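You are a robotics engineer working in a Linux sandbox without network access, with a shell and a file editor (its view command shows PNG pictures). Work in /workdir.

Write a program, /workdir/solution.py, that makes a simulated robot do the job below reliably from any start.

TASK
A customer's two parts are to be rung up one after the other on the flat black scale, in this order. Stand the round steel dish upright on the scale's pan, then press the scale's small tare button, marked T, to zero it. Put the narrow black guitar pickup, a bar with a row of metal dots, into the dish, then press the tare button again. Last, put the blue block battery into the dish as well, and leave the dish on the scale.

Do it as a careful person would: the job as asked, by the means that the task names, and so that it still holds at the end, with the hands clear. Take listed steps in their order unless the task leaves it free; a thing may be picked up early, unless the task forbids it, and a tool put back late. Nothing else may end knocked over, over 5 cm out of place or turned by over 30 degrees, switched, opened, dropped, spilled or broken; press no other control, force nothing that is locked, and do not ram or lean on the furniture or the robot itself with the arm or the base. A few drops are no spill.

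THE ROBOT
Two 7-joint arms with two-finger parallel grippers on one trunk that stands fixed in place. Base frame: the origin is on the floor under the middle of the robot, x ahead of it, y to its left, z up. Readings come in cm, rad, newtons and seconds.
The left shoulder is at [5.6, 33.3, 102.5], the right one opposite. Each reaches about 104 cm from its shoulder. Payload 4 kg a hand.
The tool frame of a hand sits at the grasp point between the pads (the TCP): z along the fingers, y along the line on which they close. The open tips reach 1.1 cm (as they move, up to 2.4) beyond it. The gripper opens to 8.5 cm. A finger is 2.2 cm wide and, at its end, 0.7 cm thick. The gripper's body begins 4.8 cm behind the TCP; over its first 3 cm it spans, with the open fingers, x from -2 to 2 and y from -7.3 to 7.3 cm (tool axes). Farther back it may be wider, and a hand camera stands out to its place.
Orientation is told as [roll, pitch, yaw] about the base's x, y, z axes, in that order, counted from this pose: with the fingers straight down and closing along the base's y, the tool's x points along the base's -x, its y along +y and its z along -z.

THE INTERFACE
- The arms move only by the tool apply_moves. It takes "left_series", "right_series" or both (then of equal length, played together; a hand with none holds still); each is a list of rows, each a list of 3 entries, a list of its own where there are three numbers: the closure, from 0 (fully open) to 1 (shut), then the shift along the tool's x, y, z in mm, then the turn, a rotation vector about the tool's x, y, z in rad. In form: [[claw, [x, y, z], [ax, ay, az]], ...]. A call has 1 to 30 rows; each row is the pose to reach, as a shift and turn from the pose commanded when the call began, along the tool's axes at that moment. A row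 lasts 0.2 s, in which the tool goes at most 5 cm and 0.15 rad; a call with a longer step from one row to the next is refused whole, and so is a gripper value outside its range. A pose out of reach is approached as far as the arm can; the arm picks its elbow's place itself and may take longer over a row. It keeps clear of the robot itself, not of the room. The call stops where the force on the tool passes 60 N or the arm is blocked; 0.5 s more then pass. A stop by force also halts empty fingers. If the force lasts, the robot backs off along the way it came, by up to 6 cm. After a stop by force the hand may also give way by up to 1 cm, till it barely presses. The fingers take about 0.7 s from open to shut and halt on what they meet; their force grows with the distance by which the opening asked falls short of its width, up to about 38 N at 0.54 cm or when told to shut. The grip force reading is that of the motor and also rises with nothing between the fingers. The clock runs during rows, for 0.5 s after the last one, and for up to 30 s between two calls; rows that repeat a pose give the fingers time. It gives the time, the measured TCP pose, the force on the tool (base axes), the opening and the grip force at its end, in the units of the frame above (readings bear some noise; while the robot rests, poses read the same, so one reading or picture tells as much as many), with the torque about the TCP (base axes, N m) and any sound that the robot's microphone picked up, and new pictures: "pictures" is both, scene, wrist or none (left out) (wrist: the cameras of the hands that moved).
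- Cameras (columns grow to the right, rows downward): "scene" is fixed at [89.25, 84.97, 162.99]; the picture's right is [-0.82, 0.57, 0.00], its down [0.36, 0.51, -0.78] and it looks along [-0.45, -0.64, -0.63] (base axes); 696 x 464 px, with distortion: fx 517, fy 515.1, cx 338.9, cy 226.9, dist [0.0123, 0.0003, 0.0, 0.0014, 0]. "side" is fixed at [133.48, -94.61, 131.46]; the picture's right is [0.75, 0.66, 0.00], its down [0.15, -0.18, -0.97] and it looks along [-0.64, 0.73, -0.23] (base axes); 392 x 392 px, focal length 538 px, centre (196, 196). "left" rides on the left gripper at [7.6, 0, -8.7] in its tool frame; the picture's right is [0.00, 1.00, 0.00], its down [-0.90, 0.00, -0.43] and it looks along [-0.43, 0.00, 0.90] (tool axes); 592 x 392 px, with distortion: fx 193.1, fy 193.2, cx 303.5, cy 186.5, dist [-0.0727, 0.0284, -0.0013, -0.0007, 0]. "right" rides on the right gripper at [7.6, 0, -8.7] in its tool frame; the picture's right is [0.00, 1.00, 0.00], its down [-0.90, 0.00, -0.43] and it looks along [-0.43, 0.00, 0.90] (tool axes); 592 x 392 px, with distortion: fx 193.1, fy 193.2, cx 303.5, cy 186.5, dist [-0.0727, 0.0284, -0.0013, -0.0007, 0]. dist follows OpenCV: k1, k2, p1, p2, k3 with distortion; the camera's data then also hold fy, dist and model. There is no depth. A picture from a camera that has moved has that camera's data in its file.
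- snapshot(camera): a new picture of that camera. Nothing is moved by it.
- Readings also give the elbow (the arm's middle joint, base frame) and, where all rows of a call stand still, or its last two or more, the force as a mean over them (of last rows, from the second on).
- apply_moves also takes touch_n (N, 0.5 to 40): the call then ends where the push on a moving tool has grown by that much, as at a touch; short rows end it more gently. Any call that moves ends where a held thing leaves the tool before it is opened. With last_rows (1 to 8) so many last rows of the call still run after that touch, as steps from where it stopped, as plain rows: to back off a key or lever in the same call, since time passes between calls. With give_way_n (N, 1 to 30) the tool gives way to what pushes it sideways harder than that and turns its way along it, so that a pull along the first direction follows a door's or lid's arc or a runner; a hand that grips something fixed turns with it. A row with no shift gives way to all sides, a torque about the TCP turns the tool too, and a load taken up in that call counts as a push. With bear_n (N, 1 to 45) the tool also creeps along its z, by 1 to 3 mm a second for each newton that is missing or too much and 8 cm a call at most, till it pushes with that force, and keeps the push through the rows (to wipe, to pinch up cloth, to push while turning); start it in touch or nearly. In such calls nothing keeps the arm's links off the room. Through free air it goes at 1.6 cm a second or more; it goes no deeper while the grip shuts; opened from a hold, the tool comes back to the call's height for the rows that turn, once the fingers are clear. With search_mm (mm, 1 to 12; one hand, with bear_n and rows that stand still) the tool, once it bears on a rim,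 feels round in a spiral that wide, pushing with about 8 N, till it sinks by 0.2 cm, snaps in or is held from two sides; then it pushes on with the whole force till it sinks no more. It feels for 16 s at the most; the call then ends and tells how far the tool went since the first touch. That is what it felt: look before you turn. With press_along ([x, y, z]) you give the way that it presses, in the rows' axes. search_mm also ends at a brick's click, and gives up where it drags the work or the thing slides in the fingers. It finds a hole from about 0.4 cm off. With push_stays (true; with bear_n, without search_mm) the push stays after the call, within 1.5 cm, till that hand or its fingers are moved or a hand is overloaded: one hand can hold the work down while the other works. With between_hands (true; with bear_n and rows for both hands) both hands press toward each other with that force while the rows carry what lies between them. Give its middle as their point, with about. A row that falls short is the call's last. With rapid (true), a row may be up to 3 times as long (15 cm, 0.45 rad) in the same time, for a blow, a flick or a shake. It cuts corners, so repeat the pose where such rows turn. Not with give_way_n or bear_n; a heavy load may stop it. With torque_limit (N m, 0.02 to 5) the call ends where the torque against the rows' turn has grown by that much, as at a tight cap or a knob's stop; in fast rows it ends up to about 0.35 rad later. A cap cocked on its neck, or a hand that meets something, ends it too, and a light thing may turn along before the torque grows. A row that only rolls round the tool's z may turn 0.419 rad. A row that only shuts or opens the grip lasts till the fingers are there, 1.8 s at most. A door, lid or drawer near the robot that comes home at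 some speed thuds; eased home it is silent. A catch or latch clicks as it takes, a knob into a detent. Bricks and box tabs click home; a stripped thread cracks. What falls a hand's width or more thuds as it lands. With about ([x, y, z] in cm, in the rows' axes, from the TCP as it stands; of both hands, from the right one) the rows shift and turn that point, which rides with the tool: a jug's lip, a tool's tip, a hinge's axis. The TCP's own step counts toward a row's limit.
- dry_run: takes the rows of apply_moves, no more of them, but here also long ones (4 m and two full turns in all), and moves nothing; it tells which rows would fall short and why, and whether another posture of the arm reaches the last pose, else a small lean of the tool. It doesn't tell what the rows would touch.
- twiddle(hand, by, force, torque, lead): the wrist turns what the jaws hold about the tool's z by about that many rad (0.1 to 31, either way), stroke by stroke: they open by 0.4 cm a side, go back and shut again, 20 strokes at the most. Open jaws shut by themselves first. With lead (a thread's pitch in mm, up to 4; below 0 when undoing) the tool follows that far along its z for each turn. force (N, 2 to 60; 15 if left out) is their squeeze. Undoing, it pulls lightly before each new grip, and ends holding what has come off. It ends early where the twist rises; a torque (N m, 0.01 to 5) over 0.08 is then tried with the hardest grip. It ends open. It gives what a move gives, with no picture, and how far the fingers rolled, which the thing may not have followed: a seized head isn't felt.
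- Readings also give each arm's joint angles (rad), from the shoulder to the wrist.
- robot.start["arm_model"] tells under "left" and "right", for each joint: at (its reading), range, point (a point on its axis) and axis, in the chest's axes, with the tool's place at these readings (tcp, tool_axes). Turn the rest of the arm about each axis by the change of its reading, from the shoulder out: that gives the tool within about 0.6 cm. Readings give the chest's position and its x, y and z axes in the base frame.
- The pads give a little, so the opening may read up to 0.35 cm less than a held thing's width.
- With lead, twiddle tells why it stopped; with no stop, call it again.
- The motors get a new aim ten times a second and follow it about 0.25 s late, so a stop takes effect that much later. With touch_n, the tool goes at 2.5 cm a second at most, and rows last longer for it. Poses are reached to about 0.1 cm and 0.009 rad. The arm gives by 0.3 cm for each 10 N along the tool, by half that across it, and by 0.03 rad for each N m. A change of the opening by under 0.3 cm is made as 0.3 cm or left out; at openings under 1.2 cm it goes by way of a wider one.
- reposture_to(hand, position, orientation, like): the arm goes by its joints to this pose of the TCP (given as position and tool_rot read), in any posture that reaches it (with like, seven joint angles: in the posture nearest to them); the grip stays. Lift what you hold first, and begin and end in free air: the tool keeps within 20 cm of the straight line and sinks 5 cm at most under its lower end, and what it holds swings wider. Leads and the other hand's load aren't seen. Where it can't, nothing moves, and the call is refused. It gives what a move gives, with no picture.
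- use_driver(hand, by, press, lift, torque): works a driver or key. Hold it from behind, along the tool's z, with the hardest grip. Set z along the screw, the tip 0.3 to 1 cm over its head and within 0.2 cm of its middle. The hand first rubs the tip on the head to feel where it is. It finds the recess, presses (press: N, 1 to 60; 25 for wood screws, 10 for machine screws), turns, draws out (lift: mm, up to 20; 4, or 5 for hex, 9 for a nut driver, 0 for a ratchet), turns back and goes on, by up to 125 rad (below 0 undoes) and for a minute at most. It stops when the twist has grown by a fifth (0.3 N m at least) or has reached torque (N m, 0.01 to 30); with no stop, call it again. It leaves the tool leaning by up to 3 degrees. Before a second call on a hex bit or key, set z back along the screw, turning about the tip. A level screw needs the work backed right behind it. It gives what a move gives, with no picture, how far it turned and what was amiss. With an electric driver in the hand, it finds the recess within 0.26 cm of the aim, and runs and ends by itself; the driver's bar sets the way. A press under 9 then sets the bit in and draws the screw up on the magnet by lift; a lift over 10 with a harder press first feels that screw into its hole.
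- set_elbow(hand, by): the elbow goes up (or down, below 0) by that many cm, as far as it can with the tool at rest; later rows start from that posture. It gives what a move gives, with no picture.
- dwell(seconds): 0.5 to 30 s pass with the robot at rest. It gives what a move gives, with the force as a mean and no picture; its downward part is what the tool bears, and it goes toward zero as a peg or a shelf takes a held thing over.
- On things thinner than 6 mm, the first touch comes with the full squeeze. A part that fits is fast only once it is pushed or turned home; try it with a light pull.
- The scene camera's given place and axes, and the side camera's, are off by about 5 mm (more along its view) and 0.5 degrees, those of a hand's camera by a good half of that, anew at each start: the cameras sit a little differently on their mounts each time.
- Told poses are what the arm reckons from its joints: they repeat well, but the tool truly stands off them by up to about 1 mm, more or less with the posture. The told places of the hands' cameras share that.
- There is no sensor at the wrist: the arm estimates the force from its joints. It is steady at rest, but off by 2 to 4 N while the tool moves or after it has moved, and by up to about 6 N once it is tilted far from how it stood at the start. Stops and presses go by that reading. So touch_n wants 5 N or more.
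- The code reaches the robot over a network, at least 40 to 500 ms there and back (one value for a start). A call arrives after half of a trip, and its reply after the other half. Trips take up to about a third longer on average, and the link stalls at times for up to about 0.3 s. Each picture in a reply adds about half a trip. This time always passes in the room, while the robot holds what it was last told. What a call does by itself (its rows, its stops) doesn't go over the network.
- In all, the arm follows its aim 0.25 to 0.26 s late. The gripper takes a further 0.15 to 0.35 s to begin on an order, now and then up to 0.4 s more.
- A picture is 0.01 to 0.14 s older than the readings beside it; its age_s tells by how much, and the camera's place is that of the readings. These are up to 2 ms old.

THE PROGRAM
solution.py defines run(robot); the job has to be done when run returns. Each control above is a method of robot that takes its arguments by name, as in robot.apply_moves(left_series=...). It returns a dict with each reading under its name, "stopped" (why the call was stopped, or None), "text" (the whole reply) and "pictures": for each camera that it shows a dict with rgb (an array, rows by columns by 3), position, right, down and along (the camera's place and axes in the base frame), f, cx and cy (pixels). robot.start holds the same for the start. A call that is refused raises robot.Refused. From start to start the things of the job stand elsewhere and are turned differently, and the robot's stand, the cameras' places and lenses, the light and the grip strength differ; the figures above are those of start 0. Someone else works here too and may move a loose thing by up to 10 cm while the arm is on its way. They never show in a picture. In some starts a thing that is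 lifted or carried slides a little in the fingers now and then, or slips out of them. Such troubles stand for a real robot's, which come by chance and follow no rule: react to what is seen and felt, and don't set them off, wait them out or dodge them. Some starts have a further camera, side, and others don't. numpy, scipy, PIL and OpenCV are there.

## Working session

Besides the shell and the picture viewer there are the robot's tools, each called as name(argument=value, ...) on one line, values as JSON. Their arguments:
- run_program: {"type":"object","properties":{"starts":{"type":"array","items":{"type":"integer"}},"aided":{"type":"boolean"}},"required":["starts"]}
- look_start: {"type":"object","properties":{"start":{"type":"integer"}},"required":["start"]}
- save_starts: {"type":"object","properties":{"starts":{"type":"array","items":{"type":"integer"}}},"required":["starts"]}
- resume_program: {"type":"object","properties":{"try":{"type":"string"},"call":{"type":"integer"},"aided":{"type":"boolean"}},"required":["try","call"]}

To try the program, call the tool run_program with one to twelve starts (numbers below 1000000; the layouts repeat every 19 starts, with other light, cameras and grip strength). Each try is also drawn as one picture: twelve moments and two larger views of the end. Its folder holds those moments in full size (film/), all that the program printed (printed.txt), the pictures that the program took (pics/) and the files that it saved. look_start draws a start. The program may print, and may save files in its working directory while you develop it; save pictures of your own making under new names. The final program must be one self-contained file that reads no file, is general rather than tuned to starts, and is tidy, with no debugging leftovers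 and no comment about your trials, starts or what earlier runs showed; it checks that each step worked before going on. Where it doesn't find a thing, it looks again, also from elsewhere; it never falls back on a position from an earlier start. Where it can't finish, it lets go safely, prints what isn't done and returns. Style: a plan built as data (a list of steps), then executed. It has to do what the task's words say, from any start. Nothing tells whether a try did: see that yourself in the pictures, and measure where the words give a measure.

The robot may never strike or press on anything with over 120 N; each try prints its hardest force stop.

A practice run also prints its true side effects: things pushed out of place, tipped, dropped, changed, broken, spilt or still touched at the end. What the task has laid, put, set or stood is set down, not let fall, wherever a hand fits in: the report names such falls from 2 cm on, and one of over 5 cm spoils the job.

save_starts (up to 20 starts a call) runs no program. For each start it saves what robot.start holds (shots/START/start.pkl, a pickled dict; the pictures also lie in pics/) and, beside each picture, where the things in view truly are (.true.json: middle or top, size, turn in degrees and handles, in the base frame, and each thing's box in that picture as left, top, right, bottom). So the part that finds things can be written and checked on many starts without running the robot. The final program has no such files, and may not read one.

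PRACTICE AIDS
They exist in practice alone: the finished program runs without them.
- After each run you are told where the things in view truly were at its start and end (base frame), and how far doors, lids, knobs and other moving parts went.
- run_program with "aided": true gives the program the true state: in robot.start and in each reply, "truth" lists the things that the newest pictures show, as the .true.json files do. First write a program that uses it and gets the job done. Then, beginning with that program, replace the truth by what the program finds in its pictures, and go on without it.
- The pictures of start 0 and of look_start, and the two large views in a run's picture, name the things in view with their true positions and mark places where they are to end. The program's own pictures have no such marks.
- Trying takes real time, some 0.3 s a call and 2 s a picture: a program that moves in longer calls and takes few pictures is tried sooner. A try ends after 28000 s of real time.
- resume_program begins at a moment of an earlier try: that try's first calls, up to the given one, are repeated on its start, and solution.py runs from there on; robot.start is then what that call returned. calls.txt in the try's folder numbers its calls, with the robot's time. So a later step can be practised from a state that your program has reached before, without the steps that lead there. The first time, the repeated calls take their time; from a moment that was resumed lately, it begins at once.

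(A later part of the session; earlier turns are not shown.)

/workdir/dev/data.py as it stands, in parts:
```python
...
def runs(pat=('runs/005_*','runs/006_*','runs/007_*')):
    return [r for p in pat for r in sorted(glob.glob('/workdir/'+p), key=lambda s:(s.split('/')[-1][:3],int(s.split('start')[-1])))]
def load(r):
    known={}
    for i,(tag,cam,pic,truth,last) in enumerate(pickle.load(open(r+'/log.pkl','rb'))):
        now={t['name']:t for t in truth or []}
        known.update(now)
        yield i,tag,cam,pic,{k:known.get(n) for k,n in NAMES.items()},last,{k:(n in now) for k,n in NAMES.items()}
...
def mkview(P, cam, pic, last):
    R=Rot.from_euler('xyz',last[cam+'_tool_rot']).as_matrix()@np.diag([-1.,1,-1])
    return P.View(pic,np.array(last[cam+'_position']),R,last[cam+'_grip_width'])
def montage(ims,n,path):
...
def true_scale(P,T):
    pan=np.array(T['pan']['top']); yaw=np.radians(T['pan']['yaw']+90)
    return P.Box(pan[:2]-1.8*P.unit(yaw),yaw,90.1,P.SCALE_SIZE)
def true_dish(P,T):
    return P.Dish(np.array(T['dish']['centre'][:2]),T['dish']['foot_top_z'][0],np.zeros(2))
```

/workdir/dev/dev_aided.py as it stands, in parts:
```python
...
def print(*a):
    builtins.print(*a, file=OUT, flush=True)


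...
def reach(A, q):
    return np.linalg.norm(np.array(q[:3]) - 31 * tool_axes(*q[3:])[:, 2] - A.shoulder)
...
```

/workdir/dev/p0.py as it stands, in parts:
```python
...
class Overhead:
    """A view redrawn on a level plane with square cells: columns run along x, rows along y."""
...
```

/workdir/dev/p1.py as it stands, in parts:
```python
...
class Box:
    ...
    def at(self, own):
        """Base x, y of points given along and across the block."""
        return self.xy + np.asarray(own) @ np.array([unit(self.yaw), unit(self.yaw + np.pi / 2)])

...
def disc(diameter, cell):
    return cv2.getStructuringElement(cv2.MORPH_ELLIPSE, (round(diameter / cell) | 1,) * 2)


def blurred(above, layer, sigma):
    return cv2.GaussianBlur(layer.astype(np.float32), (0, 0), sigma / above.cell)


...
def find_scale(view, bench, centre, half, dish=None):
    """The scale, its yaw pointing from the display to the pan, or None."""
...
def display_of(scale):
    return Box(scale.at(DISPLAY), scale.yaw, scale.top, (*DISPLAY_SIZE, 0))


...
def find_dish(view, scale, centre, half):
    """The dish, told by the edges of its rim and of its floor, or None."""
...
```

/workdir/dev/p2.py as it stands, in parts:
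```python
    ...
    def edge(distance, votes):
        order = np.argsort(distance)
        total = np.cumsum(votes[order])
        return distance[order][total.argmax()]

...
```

View /workdir/view/a.png

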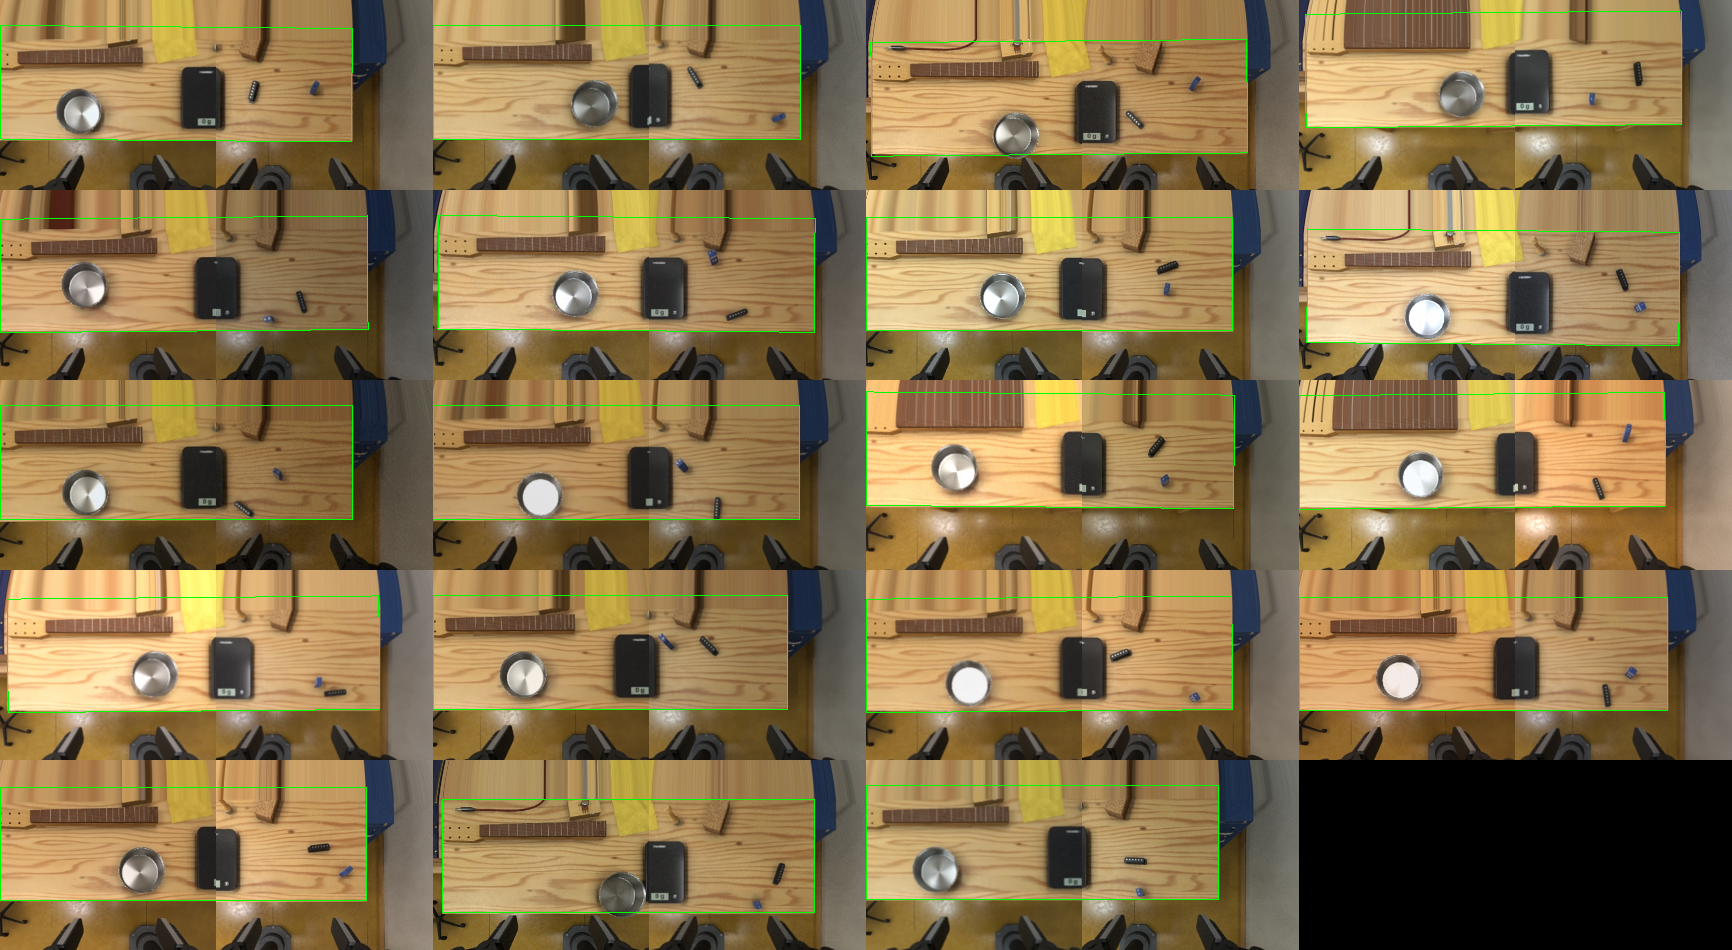

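```bash
cd /workdir && cat > dev/p3.py <<'E'
from p2 import *


def shows_zero(view, scale):
    """Whether the display's centred text is as short as "0 g"; None if it can't be made out."""
    display = display_of(scale)
    above = Overhead(view, display.xy, 5, scale.top, 0.05)
    own = np.dstack(np.meshgrid(np.arange(-0.8, 0.81, 0.05), np.arange(-2.8, 2.81, 0.05), indexing='ij'))
    cells = np.float32((display.at(own) - above.corner) / above.cell)
    light = blurred(above, above.light, 0.06)
    ink = 1 - light / (cv2.morphologyEx(light, cv2.MORPH_CLOSE, disc(0.8, above.cell)) + 0.01)
    ink = cv2.remap(ink, cells, None, cv2.INTER_LINEAR)
    profile = np.sort(ink, axis=0)[-6:].mean(axis=0)
    marked = np.flatnonzero(profile > 0.4 * profile.max())
    shows_zero.dbg = ink, cv2.remap(above.rgb, cells, None, cv2.INTER_LINEAR)
    return np.ptp(marked) * 0.05, profile.max(), own[0, marked, 1].min(), own[0, marked, 1].max()
E
cat > dev/e_disp.py <<'E'
import sys,time; sys.path.insert(0,'dev')
from data import *; import p3 as P, cv2, collections
np.set_printoptions(precision=2,suppress=True,linewidth=200)
S=collections.defaultdict(list); ims=[]
for k,r in enumerate(runs()):
  for i,tag,cam,pic,T,last,vis in load(r):
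    if tag in('dishonscale','button','tared','in block battery','in spare guitar pickup'):
        v=mkview(P,cam,pic,last); td=true_dish(P,T)
        s=P.find_scale(v,90.1,[68,0],10,td)
        a=P.shows_zero(v,s); S[tag+str(T['pickup']['centre'][2]>93)].append(a)
        ink,rgb=P.shows_zero.dbg
        ims.append(np.vstack([rgb[::-1,::-1],np.dstack([ink[::-1,::-1]*255/a[1]]*3)]))
for k,a in sorted(S.items()):
    a=np.array(a); print(k,len(a),np.nanmin(a,0),np.nanmax(a,0))
montage(ims,14,'a.png')
E
python dev/e_disp.py
```

```text
buttonFalse 19 [ 2.65  0.42 -2.65  0.15] [ 3.8   0.63 -2.35  1.4 ]
buttonTrue 19 [ 2.65  0.42 -2.3   0.35] [ 3.9   0.63 -1.95  1.9 ]
dishonscaleFalse 19 [ 4.85  0.39 -2.7   2.3 ] [ 5.05  0.76 -2.3   2.65]
in block batteryTrue 19 [ 3.5  0.4 -2.4  1.2] [ 4.1   0.67 -2.    2.05]
in spare guitar pickupTrue 19 [ 3.85  0.44 -2.4   1.5 ] [ 4.    0.67 -2.1   1.85]
taredFalse 19 [ 2.4   0.38 -1.7   0.9 ] [ 2.9   0.57 -1.35  1.45]
taredTrue 19 [ 2.25  0.38 -1.6   0.85] [ 2.9   0.57 -1.3   1.55]
```

View /workdir/view/a.png

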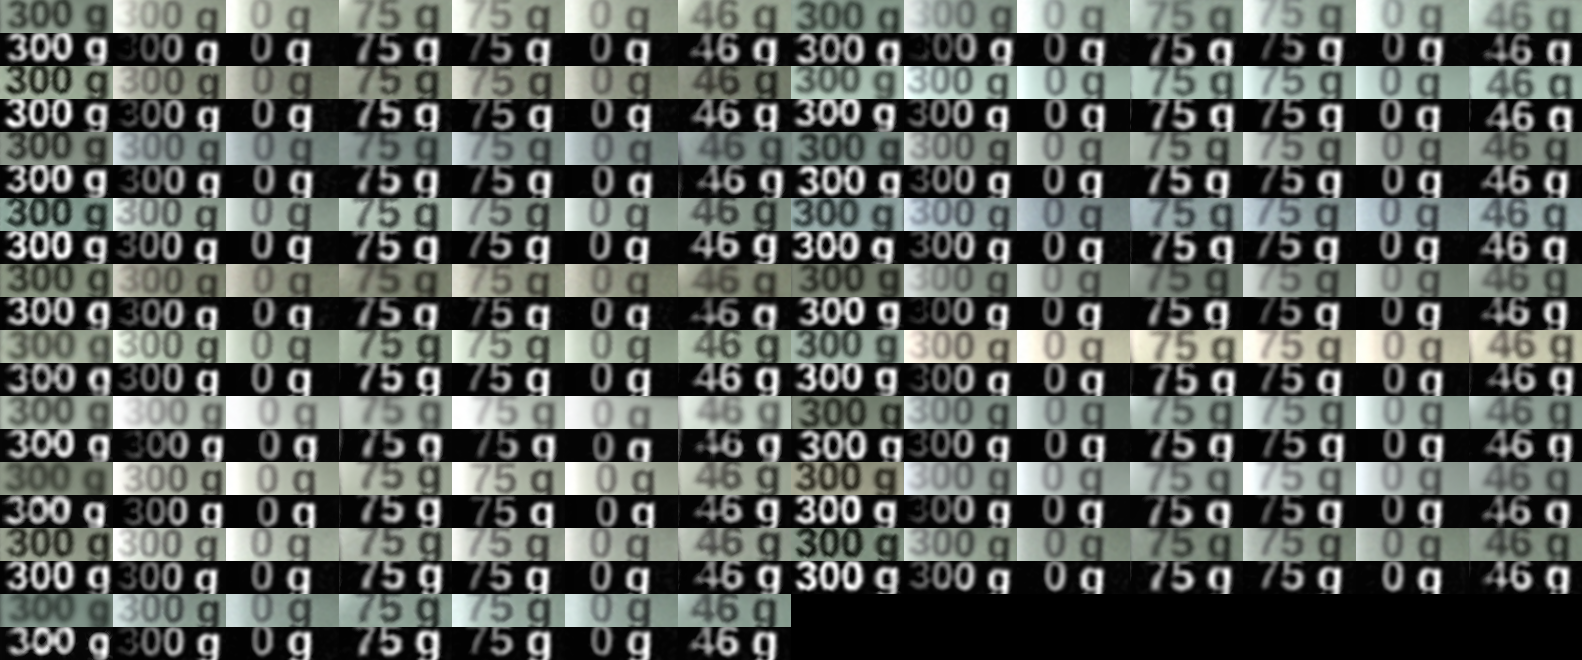

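```bash
cd /workdir && cat runs/007_*/dbg.txt runs/00[56]_*/printed.txt | grep "STOP stopped" | grep -v "left the" | python -c "
import sys,re,numpy as np,collections
S=collections.defaultdict(list)
for l in sys.stdin:
    m=re.findall(r'\[([^\]]*)\]',l); g=np.array(m[0].split(),float); p=np.array(m[1].split(),float); w=float(l.split(' w ')[1].split()[0])
    k=(l.split()[0], 'shut' if w<0.1 else 'dish' if w<1 else 'part' if w<2.7 else 'open'); S[k].append((p[2]-g[2],p[2],w))
for k,a in S.items(): a=np.array(a); print(k,len(a),a.min(0).round(2),np.median(a,0).round(2),a.max(0).round(2))
"
sed -i 's/profile > 0.4 \* profile.max()/profile > 0.22 * profile.max()/' dev/p3.py; python dev/e_disp.py
cat > dev/t9.py <<'E'
import sys,time; sys.path.insert(0,'dev')
from data import *; import p3 as P, cv2, collections
np.set_printoptions(precision=2,suppress=True,linewidth=200)
S=collections.defaultdict(list)
for r in runs():
  for i,tag,cam,pic,T,last,vis in load(r):
    v=mkview(P,cam,pic,last); ts=true_scale(P,T); td=true_dish(P,T)
    if tag.startswith('over ') and last['right_grip_width']>1:
        s=P.find_dish(v,ts,td.xy,10); S[tag].append(np.r_[s.xy-td.xy,P.find_dish.info])
    if tag.startswith('overpan'):
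        s=P.find_scale(v,90.1,ts.xy,10,td); S[tag].append(np.r_[s.xy-ts.xy if s else [np.nan]*2,P.find_scale.info])
for k,a in sorted(S.items()):
    a=np.array(a); print(k,len(a),np.isnan(a[:,0]).sum(),'\n ',np.nanmin(a,0),'\n ',np.nanmax(a,0))
E
python dev/t9.py 2>&1 | grep -v -i warn
```

```text
('left', 'dish') 19 [ 0.73 95.93  0.28] [ 0.8  96.    0.44] [ 1.45 96.65  0.51]
('right', 'shut') 38 [ 0.53 94.33  0.  ] [ 0.57 94.37  0.  ] [ 0.67 94.47  0.  ]
('right', 'part') 37 [ 0.86 95.99  1.75] [ 1.08 96.68  1.79] [ 1.56 97.01  2.21]
('right', 'open') 1 [ 1.09 96.22  4.83] [ 1.09 96.22  4.83] [ 1.09 96.22  4.83]
buttonFalse 19 [ 3.85  0.42 -2.7   1.3 ] [ 4.95  0.63 -2.4   2.5 ]
buttonTrue 19 [ 3.85  0.42 -2.35  1.5 ] [ 4.05  0.63 -2.    2.  ]
dishonscaleFalse 19 [ 4.95  0.39 -2.75  2.35] [ 5.2   0.76 -2.35  2.7 ]
in block batteryTrue 19 [ 4.15  0.4  -2.45  1.8 ] [ 5.25  0.67 -2.1   2.8 ]
in spare guitar pickupTrue 19 [ 4.    0.44 -2.45  1.6 ] [ 5.2   0.67 -2.15  2.8 ]
taredFalse 19 [ 2.85  0.38 -1.75  1.15] [ 3.05  0.57 -1.4   1.55]
taredTrue 19 [ 2.9   0.38 -1.65  1.25] [ 3.    0.57 -1.35  1.6 ]
Traceback (most recent call last):
  File "/workdir/dev/t9.py", line 7, in <module>
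    v=mkview(P,cam,pic,last); ts=true_scale(P,T); td=true_dish(P,T)
  File "/workdir/dev/data.py", line 13, in mkview
    R=Rot.from_euler('xyz',last[cam+'_tool_rot']).as_matrix()@np.diag([-1.,1,-1])
                           ~~~~^^^^^^^^^^^^^^^^^
KeyError: 'scene_tool_rot'
```

```bash
cd /workdir && grep -H "STOP stopped" runs/007_*/dbg.txt runs/00[56]_*/printed.txt | grep " w 4" | cut -c1-330; sed -i "s/^    v=mkview(P,cam,pic,last); ts=true_scale/    if not tag.startswith('over'): continue\n    v=mkview(P,cam,pic,last); ts=true_scale/" dev/t9.py; python dev/t9.py 2>&1 | grep -v -i warn; sed -i 's/profile > 0.22 \* profile.max()/profile > 0.28 * profile.max()/' dev/p3.py; python dev/e_disp.py | cut -c1-80
```

```text
runs/005_start0/printed.txt:right goal [70.57  2.53 95.13  0.54  0.35  0.  ] got [70.6   2.59 96.22  0.54  0.36 -0.  ] F [1.3, -0.2, 1.5] w 4.83 37.0 j [0.475, 0.86, -0.056, 0.862, 0.037, 1.061, 0.021] STOP stopped in row 3 (right hand): the force on the tool changed by as muc
  a=np.array(a); print(k,len(a),np.isnan(a[:,0]).sum(),'\n ',np.nanmin(a,0),'\n ',np.nanmax(a,0))
over block battery 19 0 
  [-0.31 -0.25  0.45  0.32  0.58  0.95  0.59] 
  [0.62 0.5  0.58 0.56 0.74 1.   0.82]
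over spare guitar pickup 19 0 
  [-0.38 -0.25  0.45  0.35  0.6   0.76  0.48] 
  [0.62 0.5  0.58 0.49 0.72 0.9  0.54]
overpan 19 19 
  [ nan  nan 0.73 0.98 0.   0.19 0.11 0.  ] 
  [ nan  nan 0.78 1.   0.01 0.23 0.15 0.  ]
overpan_other 19 0 
  [-0.55 -0.2   1.    0.97  0.    0.23  0.09 -0.  ] 
  [1.   0.65 1.   1.   0.03 0.31 0.15 0.01]
buttonFalse 19 [ 3.75  0.42 -2.7   1.05] [ 4.8   0.63 -2.4   2.4 ]
buttonTrue 19 [ 3.45  0.42 -2.35  1.35] [ 3.95  0.63 -1.95  1.95]
dishonscaleFalse 19 [ 4.95  0.39 -2.75  2.35] [ 5.15  0.76 -2.3   2.7 ]
in block batteryTrue 19 [ 4.1   0.4  -2.45  1.75] [ 5.1   0.67 -2.05  2.8 ]
in spare guitar pickupTrue 19 [ 3.9   0.44 -2.45  1.55] [ 5.1   0.67 -2.1   2.8 
taredFalse 19 [ 2.85  0.38 -1.75  1.1 ] [ 3.    0.57 -1.4   1.5 ]
taredTrue 19 [ 2.85  0.38 -1.65  1.2 ] [ 3.    0.57 -1.35  1.6 ]
```

Create /workdir/dev/main.py:
```python
"""Rings up a guitar pickup and a block battery, one after the other, in a steel dish on a scale.

Lengths are in cm and angles in rad, in the robot's base frame. A tool pose is [x, y, z, heading, tilt, lean].
With tilt and lean at zero the fingers point straight down; heading is the direction of the tool's x (the hand
camera's side), tilt swings the fingers toward it and lean swings them sideways.
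"""
import itertools
from dataclasses import dataclass

import cv2
import numpy as np
from scipy.spatial.transform import Rotation

# Each step: what it is called, the method of Job that does and checks it, and that method's arguments.
PLAN = [
    ('look over the bench', 'survey', {}),
    ("stand the dish on the scale's pan", 'stand_dish', {'tolerance': 1.2}),
    ('tare the scale with the empty dish', 'tare', {}),
    ('put the pickup into the dish', 'put_in_dish', {'name': 'pickup', 'aside': 2.1}),
    ('tare the scale with the pickup in the dish', 'tare', {}),
    ('put the battery into the dish', 'put_in_dish', {'name': 'battery', 'aside': -2.6}),
    ('check that the dish stands on the scale with both parts', 'check_result', {}),
]
ATTEMPTS = 9

# The things. Places on the scale are counted from its middle: toward the pan's end, and to the left.
BENCH_HEIGHT, BENCH_DEPTH = 90.0, 42.0
SCALE_SIZE = (22.0, 17.0, 1.8)
PAN = (1.8, 0.0)
DISPLAY, DISPLAY_SIZE = (-8.6, 0.0), (2.5, 6.1)
TARE_BUTTON, BUTTON_HEIGHT, BUTTON_TRAVEL = (-8.6, -5.5), 0.3, 0.2
DISH_RIM, DISH_HEIGHT = 7.4, 4.2
DISH_FLOOR, DISH_FLOOR_HEIGHT = 6.4, 1.35
DISH_WALL_FLARE = 0.35
RESTING_SIZES = {'pickup': [(8.2, 2.0, 1.6)], 'battery': [(2.6, 1.8, 4.6), (4.6, 2.6, 1.8), (4.6, 1.8, 2.6)]}

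# The robot.
SHOULDER = np.array([5.6, 33.3, 102.5])
WRIST_TO_TCP, WRIST_REACH, WRIST_TURN = 31.0, 71.8, 1.85
FULL_OPENING, FINGER_WIDTH = 8.5, 2.2
CAMERA_DOWN = 0.445     # the tilt at which a hand camera looks straight down
SAFE_HEIGHT = 13.0      # of the TCP over the bench: the fingers pass over everything
HOME = np.array([51.0, 33.0, 117.0, 0.0, CAMERA_DOWN, 0.0])
# Shifts of HOME (for the left hand; mirrored for the right) from which the bench is searched.
LOOKOUTS = [(0, 0, 0), (14, 0, 0), (4, -18, -4), (-4, 12, -4)]


class Failure(Exception):
    """A step can't be finished."""


# ---------------------------------------------------------------------------------------------------- geometry

def unit(angle):
    return np.array([np.cos(angle), np.sin(angle)])


def turned(own, angle):
    """Offsets given along and across a direction, in the base's x and y."""
    return np.asarray(own) @ np.array([unit(angle), unit(angle + np.pi / 2)])


def wrapped(angle):
    return (angle + np.pi) % (2 * np.pi) - np.pi


def distance(a, b):
    return float(np.linalg.norm(a - b))


def tool_axes(heading, tilt, lean):
    return Rotation.from_euler('ZXY', [heading, np.pi + lean, tilt]).as_matrix()


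def raised(pose, by):
    return pose + [0, 0, by, 0, 0, 0]


def drawn_back(pose, by):
    return pose - np.r_[by * tool_axes(*pose[3:])[:, 2], 0, 0, 0]


def finger_tip(opening):
    """How far the finger tips stand beyond the TCP."""
    return float(np.interp(opening, [2.2, 3.5, 5.0, 7.0, FULL_OPENING], [2.4, 2.3, 2.1, 1.65, 1.1]))


def hand_pieces(opening):
    """The gripper as convex pieces, each given by its corners in the tool frame."""
    def piece(half_width, outline):
        return np.array([[x, y, z] for x in (-half_width, half_width) for y, z in outline])

    gap, tip = opening / 2, finger_tip(opening)
    pad = piece(FINGER_WIDTH / 2, [(gap, tip), (gap + 0.75, tip), (gap, tip - 3.7), (gap + 0.9, tip - 3.7)])
    links = piece(1.4, [(gap + 0.2, tip - 3.7), (gap + 1.5, tip - 3.7), (gap + 3.1, tip - 4.6), (0.8, -6.5), (7.3, -6.5)])
    palm = piece(2.6, [(-4, -5.5), (4, -5.5), (-4, -8.5), (4, -8.5)])
    return [pad, links, pad * [1, -1, 1], links * [1, -1, 1], palm]


def hand_points(pose, opening):
    """Points spread over the gripper at a pose: its pieces' corners and the places halfway between them."""
    points = np.concatenate([(piece[:, None] + piece).reshape(-1, 3) / 2 for piece in hand_pieces(opening)])
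    return pose[:3] + points @ tool_axes(*pose[3:]).T


def clearance(points, obstacles):
    """How far points stay beside or above all obstacles (below 0 where they don't)."""
    return min((np.maximum(thing.outside(points[:, :2]), points[:, 2] - thing.top).min() for thing in obstacles),
               default=np.inf)


@dataclass
class Box:
    """A block that stands on a level surface at height z, with its length along yaw."""
    xy: np.ndarray
    yaw: float
    z: float
    size: tuple

    @property
    def top(self):
        return self.z + self.size[2]

    def at(self, own):
        return self.xy + turned(own, self.yaw)

    def outside(self, xy):
        """How far places lie outside the footprint (below 0 inside it)."""
        over = np.abs(turned(xy - self.xy, -self.yaw)) - np.array(self.size[:2]) / 2
        return np.linalg.norm(np.maximum(over, 0), axis=-1) + np.minimum(over.max(axis=-1), 0)

    def corners(self):
        foot = self.at(np.array([[1, 1], [1, -1], [-1, -1], [-1, 1]]) * self.size[:2] / 2)
        return np.array([[*xy, z] for xy in foot for z in (self.z, self.top)])


@dataclass
class Dish:
    """The dish with the middle of its base at xy, z. It has a slope where it leans on the scale's edge."""
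    xy: np.ndarray
    z: float
    slope: np.ndarray

    @property
    def top(self):
        return self.z + DISH_HEIGHT

    def outside(self, xy):
        return np.linalg.norm(xy - self.xy, axis=-1) - DISH_RIM

    def circle(self, radius, height):
        flat = radius * unit(np.radians(np.arange(0, 360, 5))).T
        tipped = Rotation.from_rotvec([self.slope[1], -self.slope[0], 0])
        return np.r_[self.xy, self.z] + tipped.apply(np.c_[flat, np.full(len(flat), height)])

    def corners(self):
        return np.r_[self.circle(DISH_RIM, DISH_HEIGHT), self.circle(DISH_FLOOR, 0)]


def resting_dish(xy, scale):
    """How the dish must rest at xy: on the scale, on the bench, or leaning between the two."""
    gap = scale.outside(xy)
    if gap <= 0 or gap >= DISH_FLOOR:
        return Dish(xy, scale.top if gap <= 0 else scale.z, np.zeros(2))
    downhill = (scale.outside(xy + 0.01 * np.eye(2)) - gap) / 0.01
    rise = scale.size[2] / (DISH_FLOOR + gap)
    return Dish(xy, scale.z + rise * DISH_FLOOR, -rise * downhill)


def display_of(scale):
    return Box(scale.at(DISPLAY), scale.yaw, scale.top, (*DISPLAY_SIZE, 0))


@dataclass
class Grasp:
    """How the hand stands to a thing: the thing's middle along and across the heading, and its depth under the TCP."""
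    offset: tuple
    depth: float
    tilt: float
    lean: float
    opening: float

    def pose(self, xy, z, heading):
        return np.r_[xy - turned(self.offset, heading), z + self.depth, heading, self.tilt, self.lean]


def shut_depth(tilt):
    """How far the lowest edge of the shut fingers lies under the TCP."""
    return finger_tip(0) * np.cos(tilt) + FINGER_WIDTH / 2 * np.sin(tilt)


# ------------------------------------------------------------------------------------------------------ vision

def ramp(value, low, high):
    """0 at low, 1 at high and straight in between."""
    return np.clip((value - low) / (high - low), 0, 1)


def warmth(rgb):
    return np.log((rgb[..., 0] + 12.0) / (rgb[..., 2] + 12.0))


def mean_over(layer, cells):
    return float(layer[cells].sum()) / max(cells.sum(), 1)


def climb(score, start, steps):
    """Pattern search for the nearest peak of a score; gives the place and the score there."""
    best, moves = np.array(start, float), np.r_[np.diag(steps), -np.diag(steps)]
    peak = score(best)
    for fraction in (1, 1 / 2, 1 / 4, 1 / 8):
        for _ in range(12):
            scores = [score(best + fraction * move) for move in moves]
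            if max(scores) <= peak:
                break
            best, peak = best + fraction * moves[np.argmax(scores)], max(scores)
    return best, peak


class View:
    """A hand camera's picture, with the part that the gripper leaves clear and the colour of the wood in it."""

    def __init__(self, picture, pose, opening):
        self.rgb = picture['rgb'].astype(np.float32)
        self.eye = np.array(picture['position'], float)
        self.axes = np.array([picture['right'], picture['down'], picture['along']], float)
        self.focal = np.array([picture['f'], picture.get('fy', picture['f'])])
        self.middle = np.array([picture['cx'], picture['cy']])
        self.lens = picture.get('dist', np.zeros(5))

        clear = np.ones(self.rgb.shape[:2], np.uint8)
        for piece in hand_pieces(opening):
            corners = self.project(pose[:3] + piece @ tool_axes(*pose[3:]).T)
            cv2.fillConvexPoly(clear, cv2.convexHull(corners.astype(np.int32)), 0)
        self.clear = cv2.erode(clear, np.ones((11, 11), np.uint8))

        ahead = self.rgb[:int(self.middle[1])].reshape(-1, 3)
        warm = (warmth(ahead) > 0.25) & (warmth(ahead) < 0.95)
        wood = ahead[warm] if warm.any() else ahead
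        self.wood_warmth = float(np.median(warmth(wood)))
        self.wood_light = float(np.median(wood.mean(axis=1)))

    def project(self, points):
        local = (points - self.eye) @ self.axes.T
        x, y = np.moveaxis(np.clip(local[..., :2] / np.maximum(local[..., 2:], 1e-3), -3, 3), -1, 0)
        k1, k2, p1, p2, k3 = self.lens
        r2 = np.minimum(x * x + y * y, 4.0)
        gain = 1 + r2 * (k1 + r2 * (k2 + r2 * k3))
        bent = [x * gain + 2 * p1 * x * y + p2 * (r2 + 2 * x * x), y * gain + p1 * (r2 + 2 * y * y) + 2 * p2 * x * y]
        return np.stack(bent, -1) * self.focal + self.middle


class Overhead:
    """A view redrawn on a level plane in square cells, its colours told against the wood's.

    light is the brightness as a share of the wood's; cool is how much less warm than wood a cell is, and
    grey and blue (0 to 1) are two stages of that.
    """

    def __init__(self, view, centre, half, z, cell):
        self.eye, self.z, self.cell = view.eye, z, cell
        self.corner = np.asarray(centre, float) - half
        x, y = np.meshgrid(*[np.arange(low, high, cell) for low, high in zip(self.corner, self.corner + 2 * half)])
        self.xy = np.dstack([x, y])
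        pixels = view.project(np.dstack([x, y, np.full_like(x, z)])).astype(np.float32)
        self.rgb = cv2.remap(view.rgb, pixels, None, cv2.INTER_LINEAR, borderMode=cv2.BORDER_REPLICATE)
        self.seen = cv2.remap(view.clear, pixels, None, cv2.INTER_NEAREST) > 0
        self.light = self.rgb.mean(axis=2) / view.wood_light
        self.cool = view.wood_warmth - warmth(self.rgb)
        self.grey = ramp(self.cool, 0.15, 0.45)
        self.blue = ramp(self.cool, 0.7, 1.0)

    def cells(self, points):
        """Where points in space appear, as column and row."""
        rays = points - self.eye
        flat = self.eye[:2] + rays[..., :2] * (self.z - self.eye[2]) / rays[..., 2:]
        return (flat - self.corner) / self.cell

    def sample(self, layer, points):
        return cv2.remap(np.float32(layer), np.float32(self.cells(points)), None, cv2.INTER_LINEAR)

    def outline(self, corners, grow=0.0):
        """The cells that a convex body covers."""
        hull = cv2.convexHull(np.round(self.cells(corners) * 16).astype(np.int32))
        mask = cv2.fillConvexPoly(np.zeros(self.seen.shape, np.uint8), hull, 1, shift=4)
        if grow:
            cv2.polylines(mask, [hull], True, 1, max(1, round(2 * grow / self.cell)), shift=4)
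        return mask > 0

    def blurred(self, layer, sigma):
        return cv2.GaussianBlur(np.float32(layer), (0, 0), sigma / self.cell)

    def morphed(self, layer, operation, diameter):
        disc = cv2.getStructuringElement(cv2.MORPH_ELLIPSE, (round(diameter / self.cell) | 1,) * 2)
        return cv2.morphologyEx(np.float32(layer), operation, disc)

    def shade(self, width):
        """The brightness of marks narrower than width as a share of their background's."""
        light = self.blurred(self.light, 0.06)
        return (light + 0.01) / (self.morphed(light, cv2.MORPH_CLOSE, width) + 0.01)

    def edges(self, sigma):
        """Two layers: the cosine and sine of twice an edge's normal direction, times how clear the edge is."""
        field = 0
        for layer in (np.log(self.light + 0.15), 0.7 * self.grey):
            along_y, along_x = np.gradient(self.blurred(layer, 0.1), self.cell)
            field = field + (along_x + 1j * along_y) ** 2
        layers = np.array([self.blurred(field.real, sigma), self.blurred(field.imag, sigma)])
        return np.float32(layers / (np.hypot(*layers) + 0.3) * self.seen)

    def fit_box(self, evidence, box):
        """Moves a box till its outline holds as much evidence (-1 to 1) as it can; gives it and that sum."""
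        def placed(place):
            return Box(place[:2], place[2], box.z, box.size)

        place, peak = climb(lambda place: evidence[self.outline(placed(place).corners())].sum(),
                            [*box.xy, box.yaw], [0.6, 0.6, 1.2 / box.size[0]])
        return placed(place), peak


def correlate(layer, pattern):
    return cv2.filter2D(np.float32(layer), -1, np.float32(pattern), borderType=cv2.BORDER_CONSTANT)


def find_bench(views, z):
    """The wooden top as a flat box that runs from its front edge to beyond the arms' reach."""
    votes = 0
    for view in views:
        above = Overhead(view, (70, 0), np.array([35, 85]), z, 0.5)
        wood = (np.abs(above.cool) < 0.2) & (above.light > 0.7)
        votes = votes + (above.seen * (2.0 * wood - 1)).ravel()
    xy = above.xy.reshape(-1, 2)

    def sharpest_rise(yaw):
        profile = np.bincount(np.int32(2 * xy @ unit(yaw)), votes)
        rise = np.correlate(profile, np.repeat([-1, 1], 6), 'valid')
        return rise.max(), yaw, (rise.argmax() + 6) / 2

    def end_of_wood(along, votes):
        order = np.argsort(along)
        return along[order][np.cumsum(votes[order]).argmax()]

    _, yaw, front = max(sharpest_rise(yaw) for yaw in np.radians(np.arange(-20, 20.5, 0.5)))
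    ahead, aside = turned(xy, -yaw).T
    votes = votes * (ahead > front) * (ahead < front + 20)
    left, right = end_of_wood(aside, votes), -end_of_wood(-aside, votes)
    return Box(turned([front + BENCH_DEPTH / 2, (left + right) / 2], yaw), yaw, z, (BENCH_DEPTH, left - right, 0))


def find_scale(view, bench, dish, centre, half):
    """The scale within half of centre, its yaw pointing from the display to the pan; or None."""
    top, face_size = bench.z + SCALE_SIZE[2], (*SCALE_SIZE[:2], 0)

    def redrawn(centre, half, cell):
        above = Overhead(view, centre, half, top, cell)
        known = above.seen & ~above.outline(dish.corners(), 0.5) if dish else above.seen
        return above, known, (2 * above.grey - 1) * known

    above, _, evidence = redrawn(centre, half + 14, 0.5)
    offsets = np.dstack(np.meshgrid(*[np.arange(-16, 16.1, 0.5)] * 2))
    matches = []
    for yaw in np.radians(np.arange(0, 180, 10)):
        gap = Box(np.zeros(2), yaw, top, face_size).outside(offsets)
        match = correlate(evidence, np.where(gap < 0, 1.0, -1.5 * (gap < 2)))
        matches.append((match.max(), yaw, match.argmax()))
    _, yaw, cell = max(matches)
    xy = above.xy.reshape(-1, 2)[cell]

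    above, known, evidence = redrawn(xy, 18, 0.12)
    face, _ = above.fit_box(above.blurred(evidence, 0.4), Box(xy, yaw, top, face_size))
    gap = face.outside(above.xy)
    body, around = known & (gap < -0.5), known & (gap > 0.5) & (gap < 2)
    if mean_over(above.seen, gap < 0) < 0.85 or mean_over(above.grey, body) < 0.8 or mean_over(above.grey, around) > 0.35:
        return None

    red, green, blue = np.moveaxis(above.rgb + 12, 2, 0)
    tint = np.log(green * green / (red * blue))
    glow = (tint - np.median(tint[body])) * above.light
    ways = [Box(face.xy, wrapped(face.yaw + turn), bench.z, SCALE_SIZE) for turn in (0, np.pi)]
    glows = [mean_over(glow, known & (display_of(way).outside(above.xy) < 0)) for way in ways]
    return ways[np.argmax(glows)] if max(glows) > 0.04 else None


def text_length(view, scale):
    """How long the text on the scale's display is."""
    display = display_of(scale)
    above = Overhead(view, display.xy, 5, scale.top, 0.05)
    across = np.arange(-2.7, 2.71, 0.05)
    xy = display.at(np.dstack(np.meshgrid(np.arange(-0.8, 0.81, 0.05), across)))
    ink = above.sample(1 - above.shade(0.8), np.dstack([xy, np.full(xy.shape[:2], scale.top)]))
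    profile = np.sort(ink, axis=1)[:, -6:].mean(axis=1)
    return float(np.ptp(across[profile >= 0.28 * profile.max()]))


def shows_zero(view, scale):
    """Whether the display's text is as short as "0 g"."""
    return text_length(view, scale) < 3.4


def fit_dish(view, scale, xy):
    """The dish nearest to xy, how well the edges of its rim and floor show (0 to 1), and the share in view."""
    above = Overhead(view, xy, 13, scale.top + DISH_HEIGHT, 0.12)
    edges = above.edges(0.15)

    def circles(xy):
        dish = resting_dish(xy, scale)
        return np.array([dish.circle(DISH_RIM, DISH_HEIGHT), dish.circle(DISH_FLOOR, DISH_FLOOR_HEIGHT)])

    def score(xy):
        points = circles(xy)
        cells = above.cells(points)
        tangents = (np.roll(cells, 1, axis=1) - np.roll(cells, -1, axis=1)) @ [1, 1j]
        normals = -unit(2 * np.angle(tangents))
        return sum(above.sample(layer, points) * part for layer, part in zip(edges, normals)).mean()

    xy, peak = climb(score, xy, [0.5, 0.5])
    shown = float(above.sample(above.seen, circles(xy)).mean())
    return resting_dish(xy, scale), peak / max(shown, 0.5), shown


def find_dish(view, bench, scale, centre, half):
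    """The dish within half of centre, or None."""
    above = Overhead(view, centre, half + 9, bench.z + DISH_HEIGHT + 0.9, 0.25)
    offsets = np.arange(-8.5, 8.6, 0.25)
    spokes = offsets + 1j * offsets[:, None]
    ring = (np.abs(np.abs(spokes) - DISH_RIM) < 0.35) * unit(2 * np.angle(spokes))
    match = sum(correlate(layer, part) for layer, part in zip(above.edges(0.25), ring))
    match[bench.outside(above.xy) > 0] = -np.inf
    fits = []
    for _ in range(3):
        xy = above.xy.reshape(-1, 2)[match.argmax()]
        match[np.linalg.norm(above.xy - xy, axis=2) < 2.5] = -np.inf
        fits.append(fit_dish(view, scale, xy))
    dish, quality, _ = max(fits, key=lambda fit: fit[1] * fit[2])
    return dish if quality > 0.45 else None


def part_likeness(above, name, bench, scale, dish):
    """How much each cell looks like the pickup or the battery (0 to 1), and the cells where that can be told."""
    taken = above.outline(scale.corners(), 0.3) | above.outline(dish.corners(), 0.3)
    known = above.seen & (above.outline(bench.corners()) | taken)
    by_blue = above.morphed(above.morphed(above.blue, cv2.MORPH_OPEN, 0.3), cv2.MORPH_DILATE, 2.0)
    if name == 'battery':
        like = np.maximum(above.blue, above.grey * by_blue * ~taken)
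        return above.morphed(like, cv2.MORPH_CLOSE, 1.5), known
    bowl = (above.outline(dish.circle(DISH_FLOOR - 0.3, DISH_FLOOR_HEIGHT))
            & above.outline(dish.circle(DISH_RIM - 0.5, DISH_HEIGHT)))
    on_steel = ramp(above.shade(3.5), 0.8, 0.55)
    on_wood = ramp(above.cool, 0.05, 0.25) * ramp(above.light, 0.95, 0.7)
    like = np.where(bowl, on_steel, on_wood) * (1 - by_blue)
    return above.morphed(like, cv2.MORPH_CLOSE, 0.9), known & (bowl | ~taken)


def support_height(xy, scale, dish):
    """The height of what a small thing at xy lies on."""
    if dish.outside(xy) < -0.5:
        return dish.z + DISH_FLOOR_HEIGHT
    return scale.top if scale.outside(xy) < 0 else scale.z


def fit_part(view, name, bench, scale, dish, xy, sizes):
    """The part near xy in whichever of the sizes suits its outline best, and how well that does (0 to 1)."""
    z = support_height(xy, scale, dish)
    above = Overhead(view, xy, 8, z + 1.5, 0.08)
    like, known = part_likeness(above, name, bench, scale, dish)
    evidence = above.blurred((2 * like - 1) * known, 0.12)
    fits = []
    for size in sizes:
        guesses = [Box(xy, yaw, z, size) for yaw in np.radians(np.arange(0, 180, 10))]
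        guesses.sort(key=lambda box: -evidence[above.outline(box.corners())].sum())
        fits += [above.fit_box(evidence, box) for box in guesses[:3]]
    part, _ = max(fits, key=lambda fit: fit[1])
    body = above.outline(part.corners())
    around = above.outline(part.corners(), 1.2) & ~body & known
    overlap = like[body & known].sum() / ((body & known).sum() + like[around].sum() + 1)
    return part, overlap * min(mean_over(known, body) / 0.7, 1)


def find_part(view, name, bench, scale, dish, centre, half):
    """The pickup or the battery within half of centre, or None."""
    above = Overhead(view, centre, half + 5, bench.z + 1.5, 0.2)
    like, known = part_likeness(above, name, bench, scale, dish)
    count, _, stats, middles = cv2.connectedComponentsWithStats(np.uint8((like > 0.5) & known))
    fits = [(None, 0.5)]
    for blob in range(1, count):
        if 2 < stats[blob, cv2.CC_STAT_AREA] * above.cell ** 2 < 60:
            xy = above.corner + middles[blob] * above.cell
            xy += (view.eye[:2] - xy) * (support_height(xy, scale, dish) - bench.z) / (view.eye[2] - above.z)
            fits.append(fit_part(view, name, bench, scale, dish, xy, RESTING_SIZES[name]))
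    return max(fits, key=lambda fit: fit[1])[0]


# -------------------------------------------------------------------------------------------------------- arms

class Arm:
    """One arm with its gripper and its hand camera."""

    def __init__(self, robot, side):
        self.robot, self.side, self.reply = robot, side, robot.start
        self.sign = 1 if side == 'left' else -1
        self.shoulder = SHOULDER * [1, self.sign, 1]
        self.home = HOME * [1, self.sign, 1, 1, 1, 1]
        model = robot.start['arm_model'][side]
        self.roll_sign = np.sign(np.dot(model['axis'][6], model['tool_axes'][2]))
        self.claw = 0.0

    def reading(self, name):
        return self.reply[f'{self.side}_{name}']

    @property
    def opening(self):
        return self.reading('grip_width')

    @property
    def holding(self):
        return self.claw == 1 and self.opening > 0.1

    @property
    def pose(self):
        """The measured pose, its heading counted on as the last joint has turned."""
        position = np.array(self.reading('position'))
        rotation = Rotation.from_euler('xyz', self.reading('tool_rot')) * Rotation.from_euler('z', np.pi)
        heading, lean, tilt = rotation.as_euler('ZXY')
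        by_joint = self.bearing(position[:2]) - self.roll_sign * self.reading('joint angles')[6]
        return np.r_[position, by_joint + wrapped(heading - by_joint), -tilt, lean]

    def bearing(self, xy):
        return float(np.arctan2(xy[1] - self.shoulder[1], xy[0] - self.shoulder[0]))

    def heading_for(self, xy, direction):
        """A direction as a heading that the wrist can take at xy, or None."""
        turn = wrapped(direction - self.bearing(xy))
        return self.bearing(xy) + turn if abs(turn) < WRIST_TURN else None

    def overreach(self, pose, slack=0.0):
        """By how much a pose is too far out, as a level vector."""
        wrist = drawn_back(pose, WRIST_TO_TCP)[:3] - self.shoulder
        radius = np.sqrt(max((WRIST_REACH + slack) ** 2 - wrist[2] ** 2, 0))
        return wrist[:2] * max(1 - radius / np.linalg.norm(wrist[:2]), 0)

    def reaches(self, pose):
        return not self.overreach(pose).any()

    def apply(self, rows, **options):
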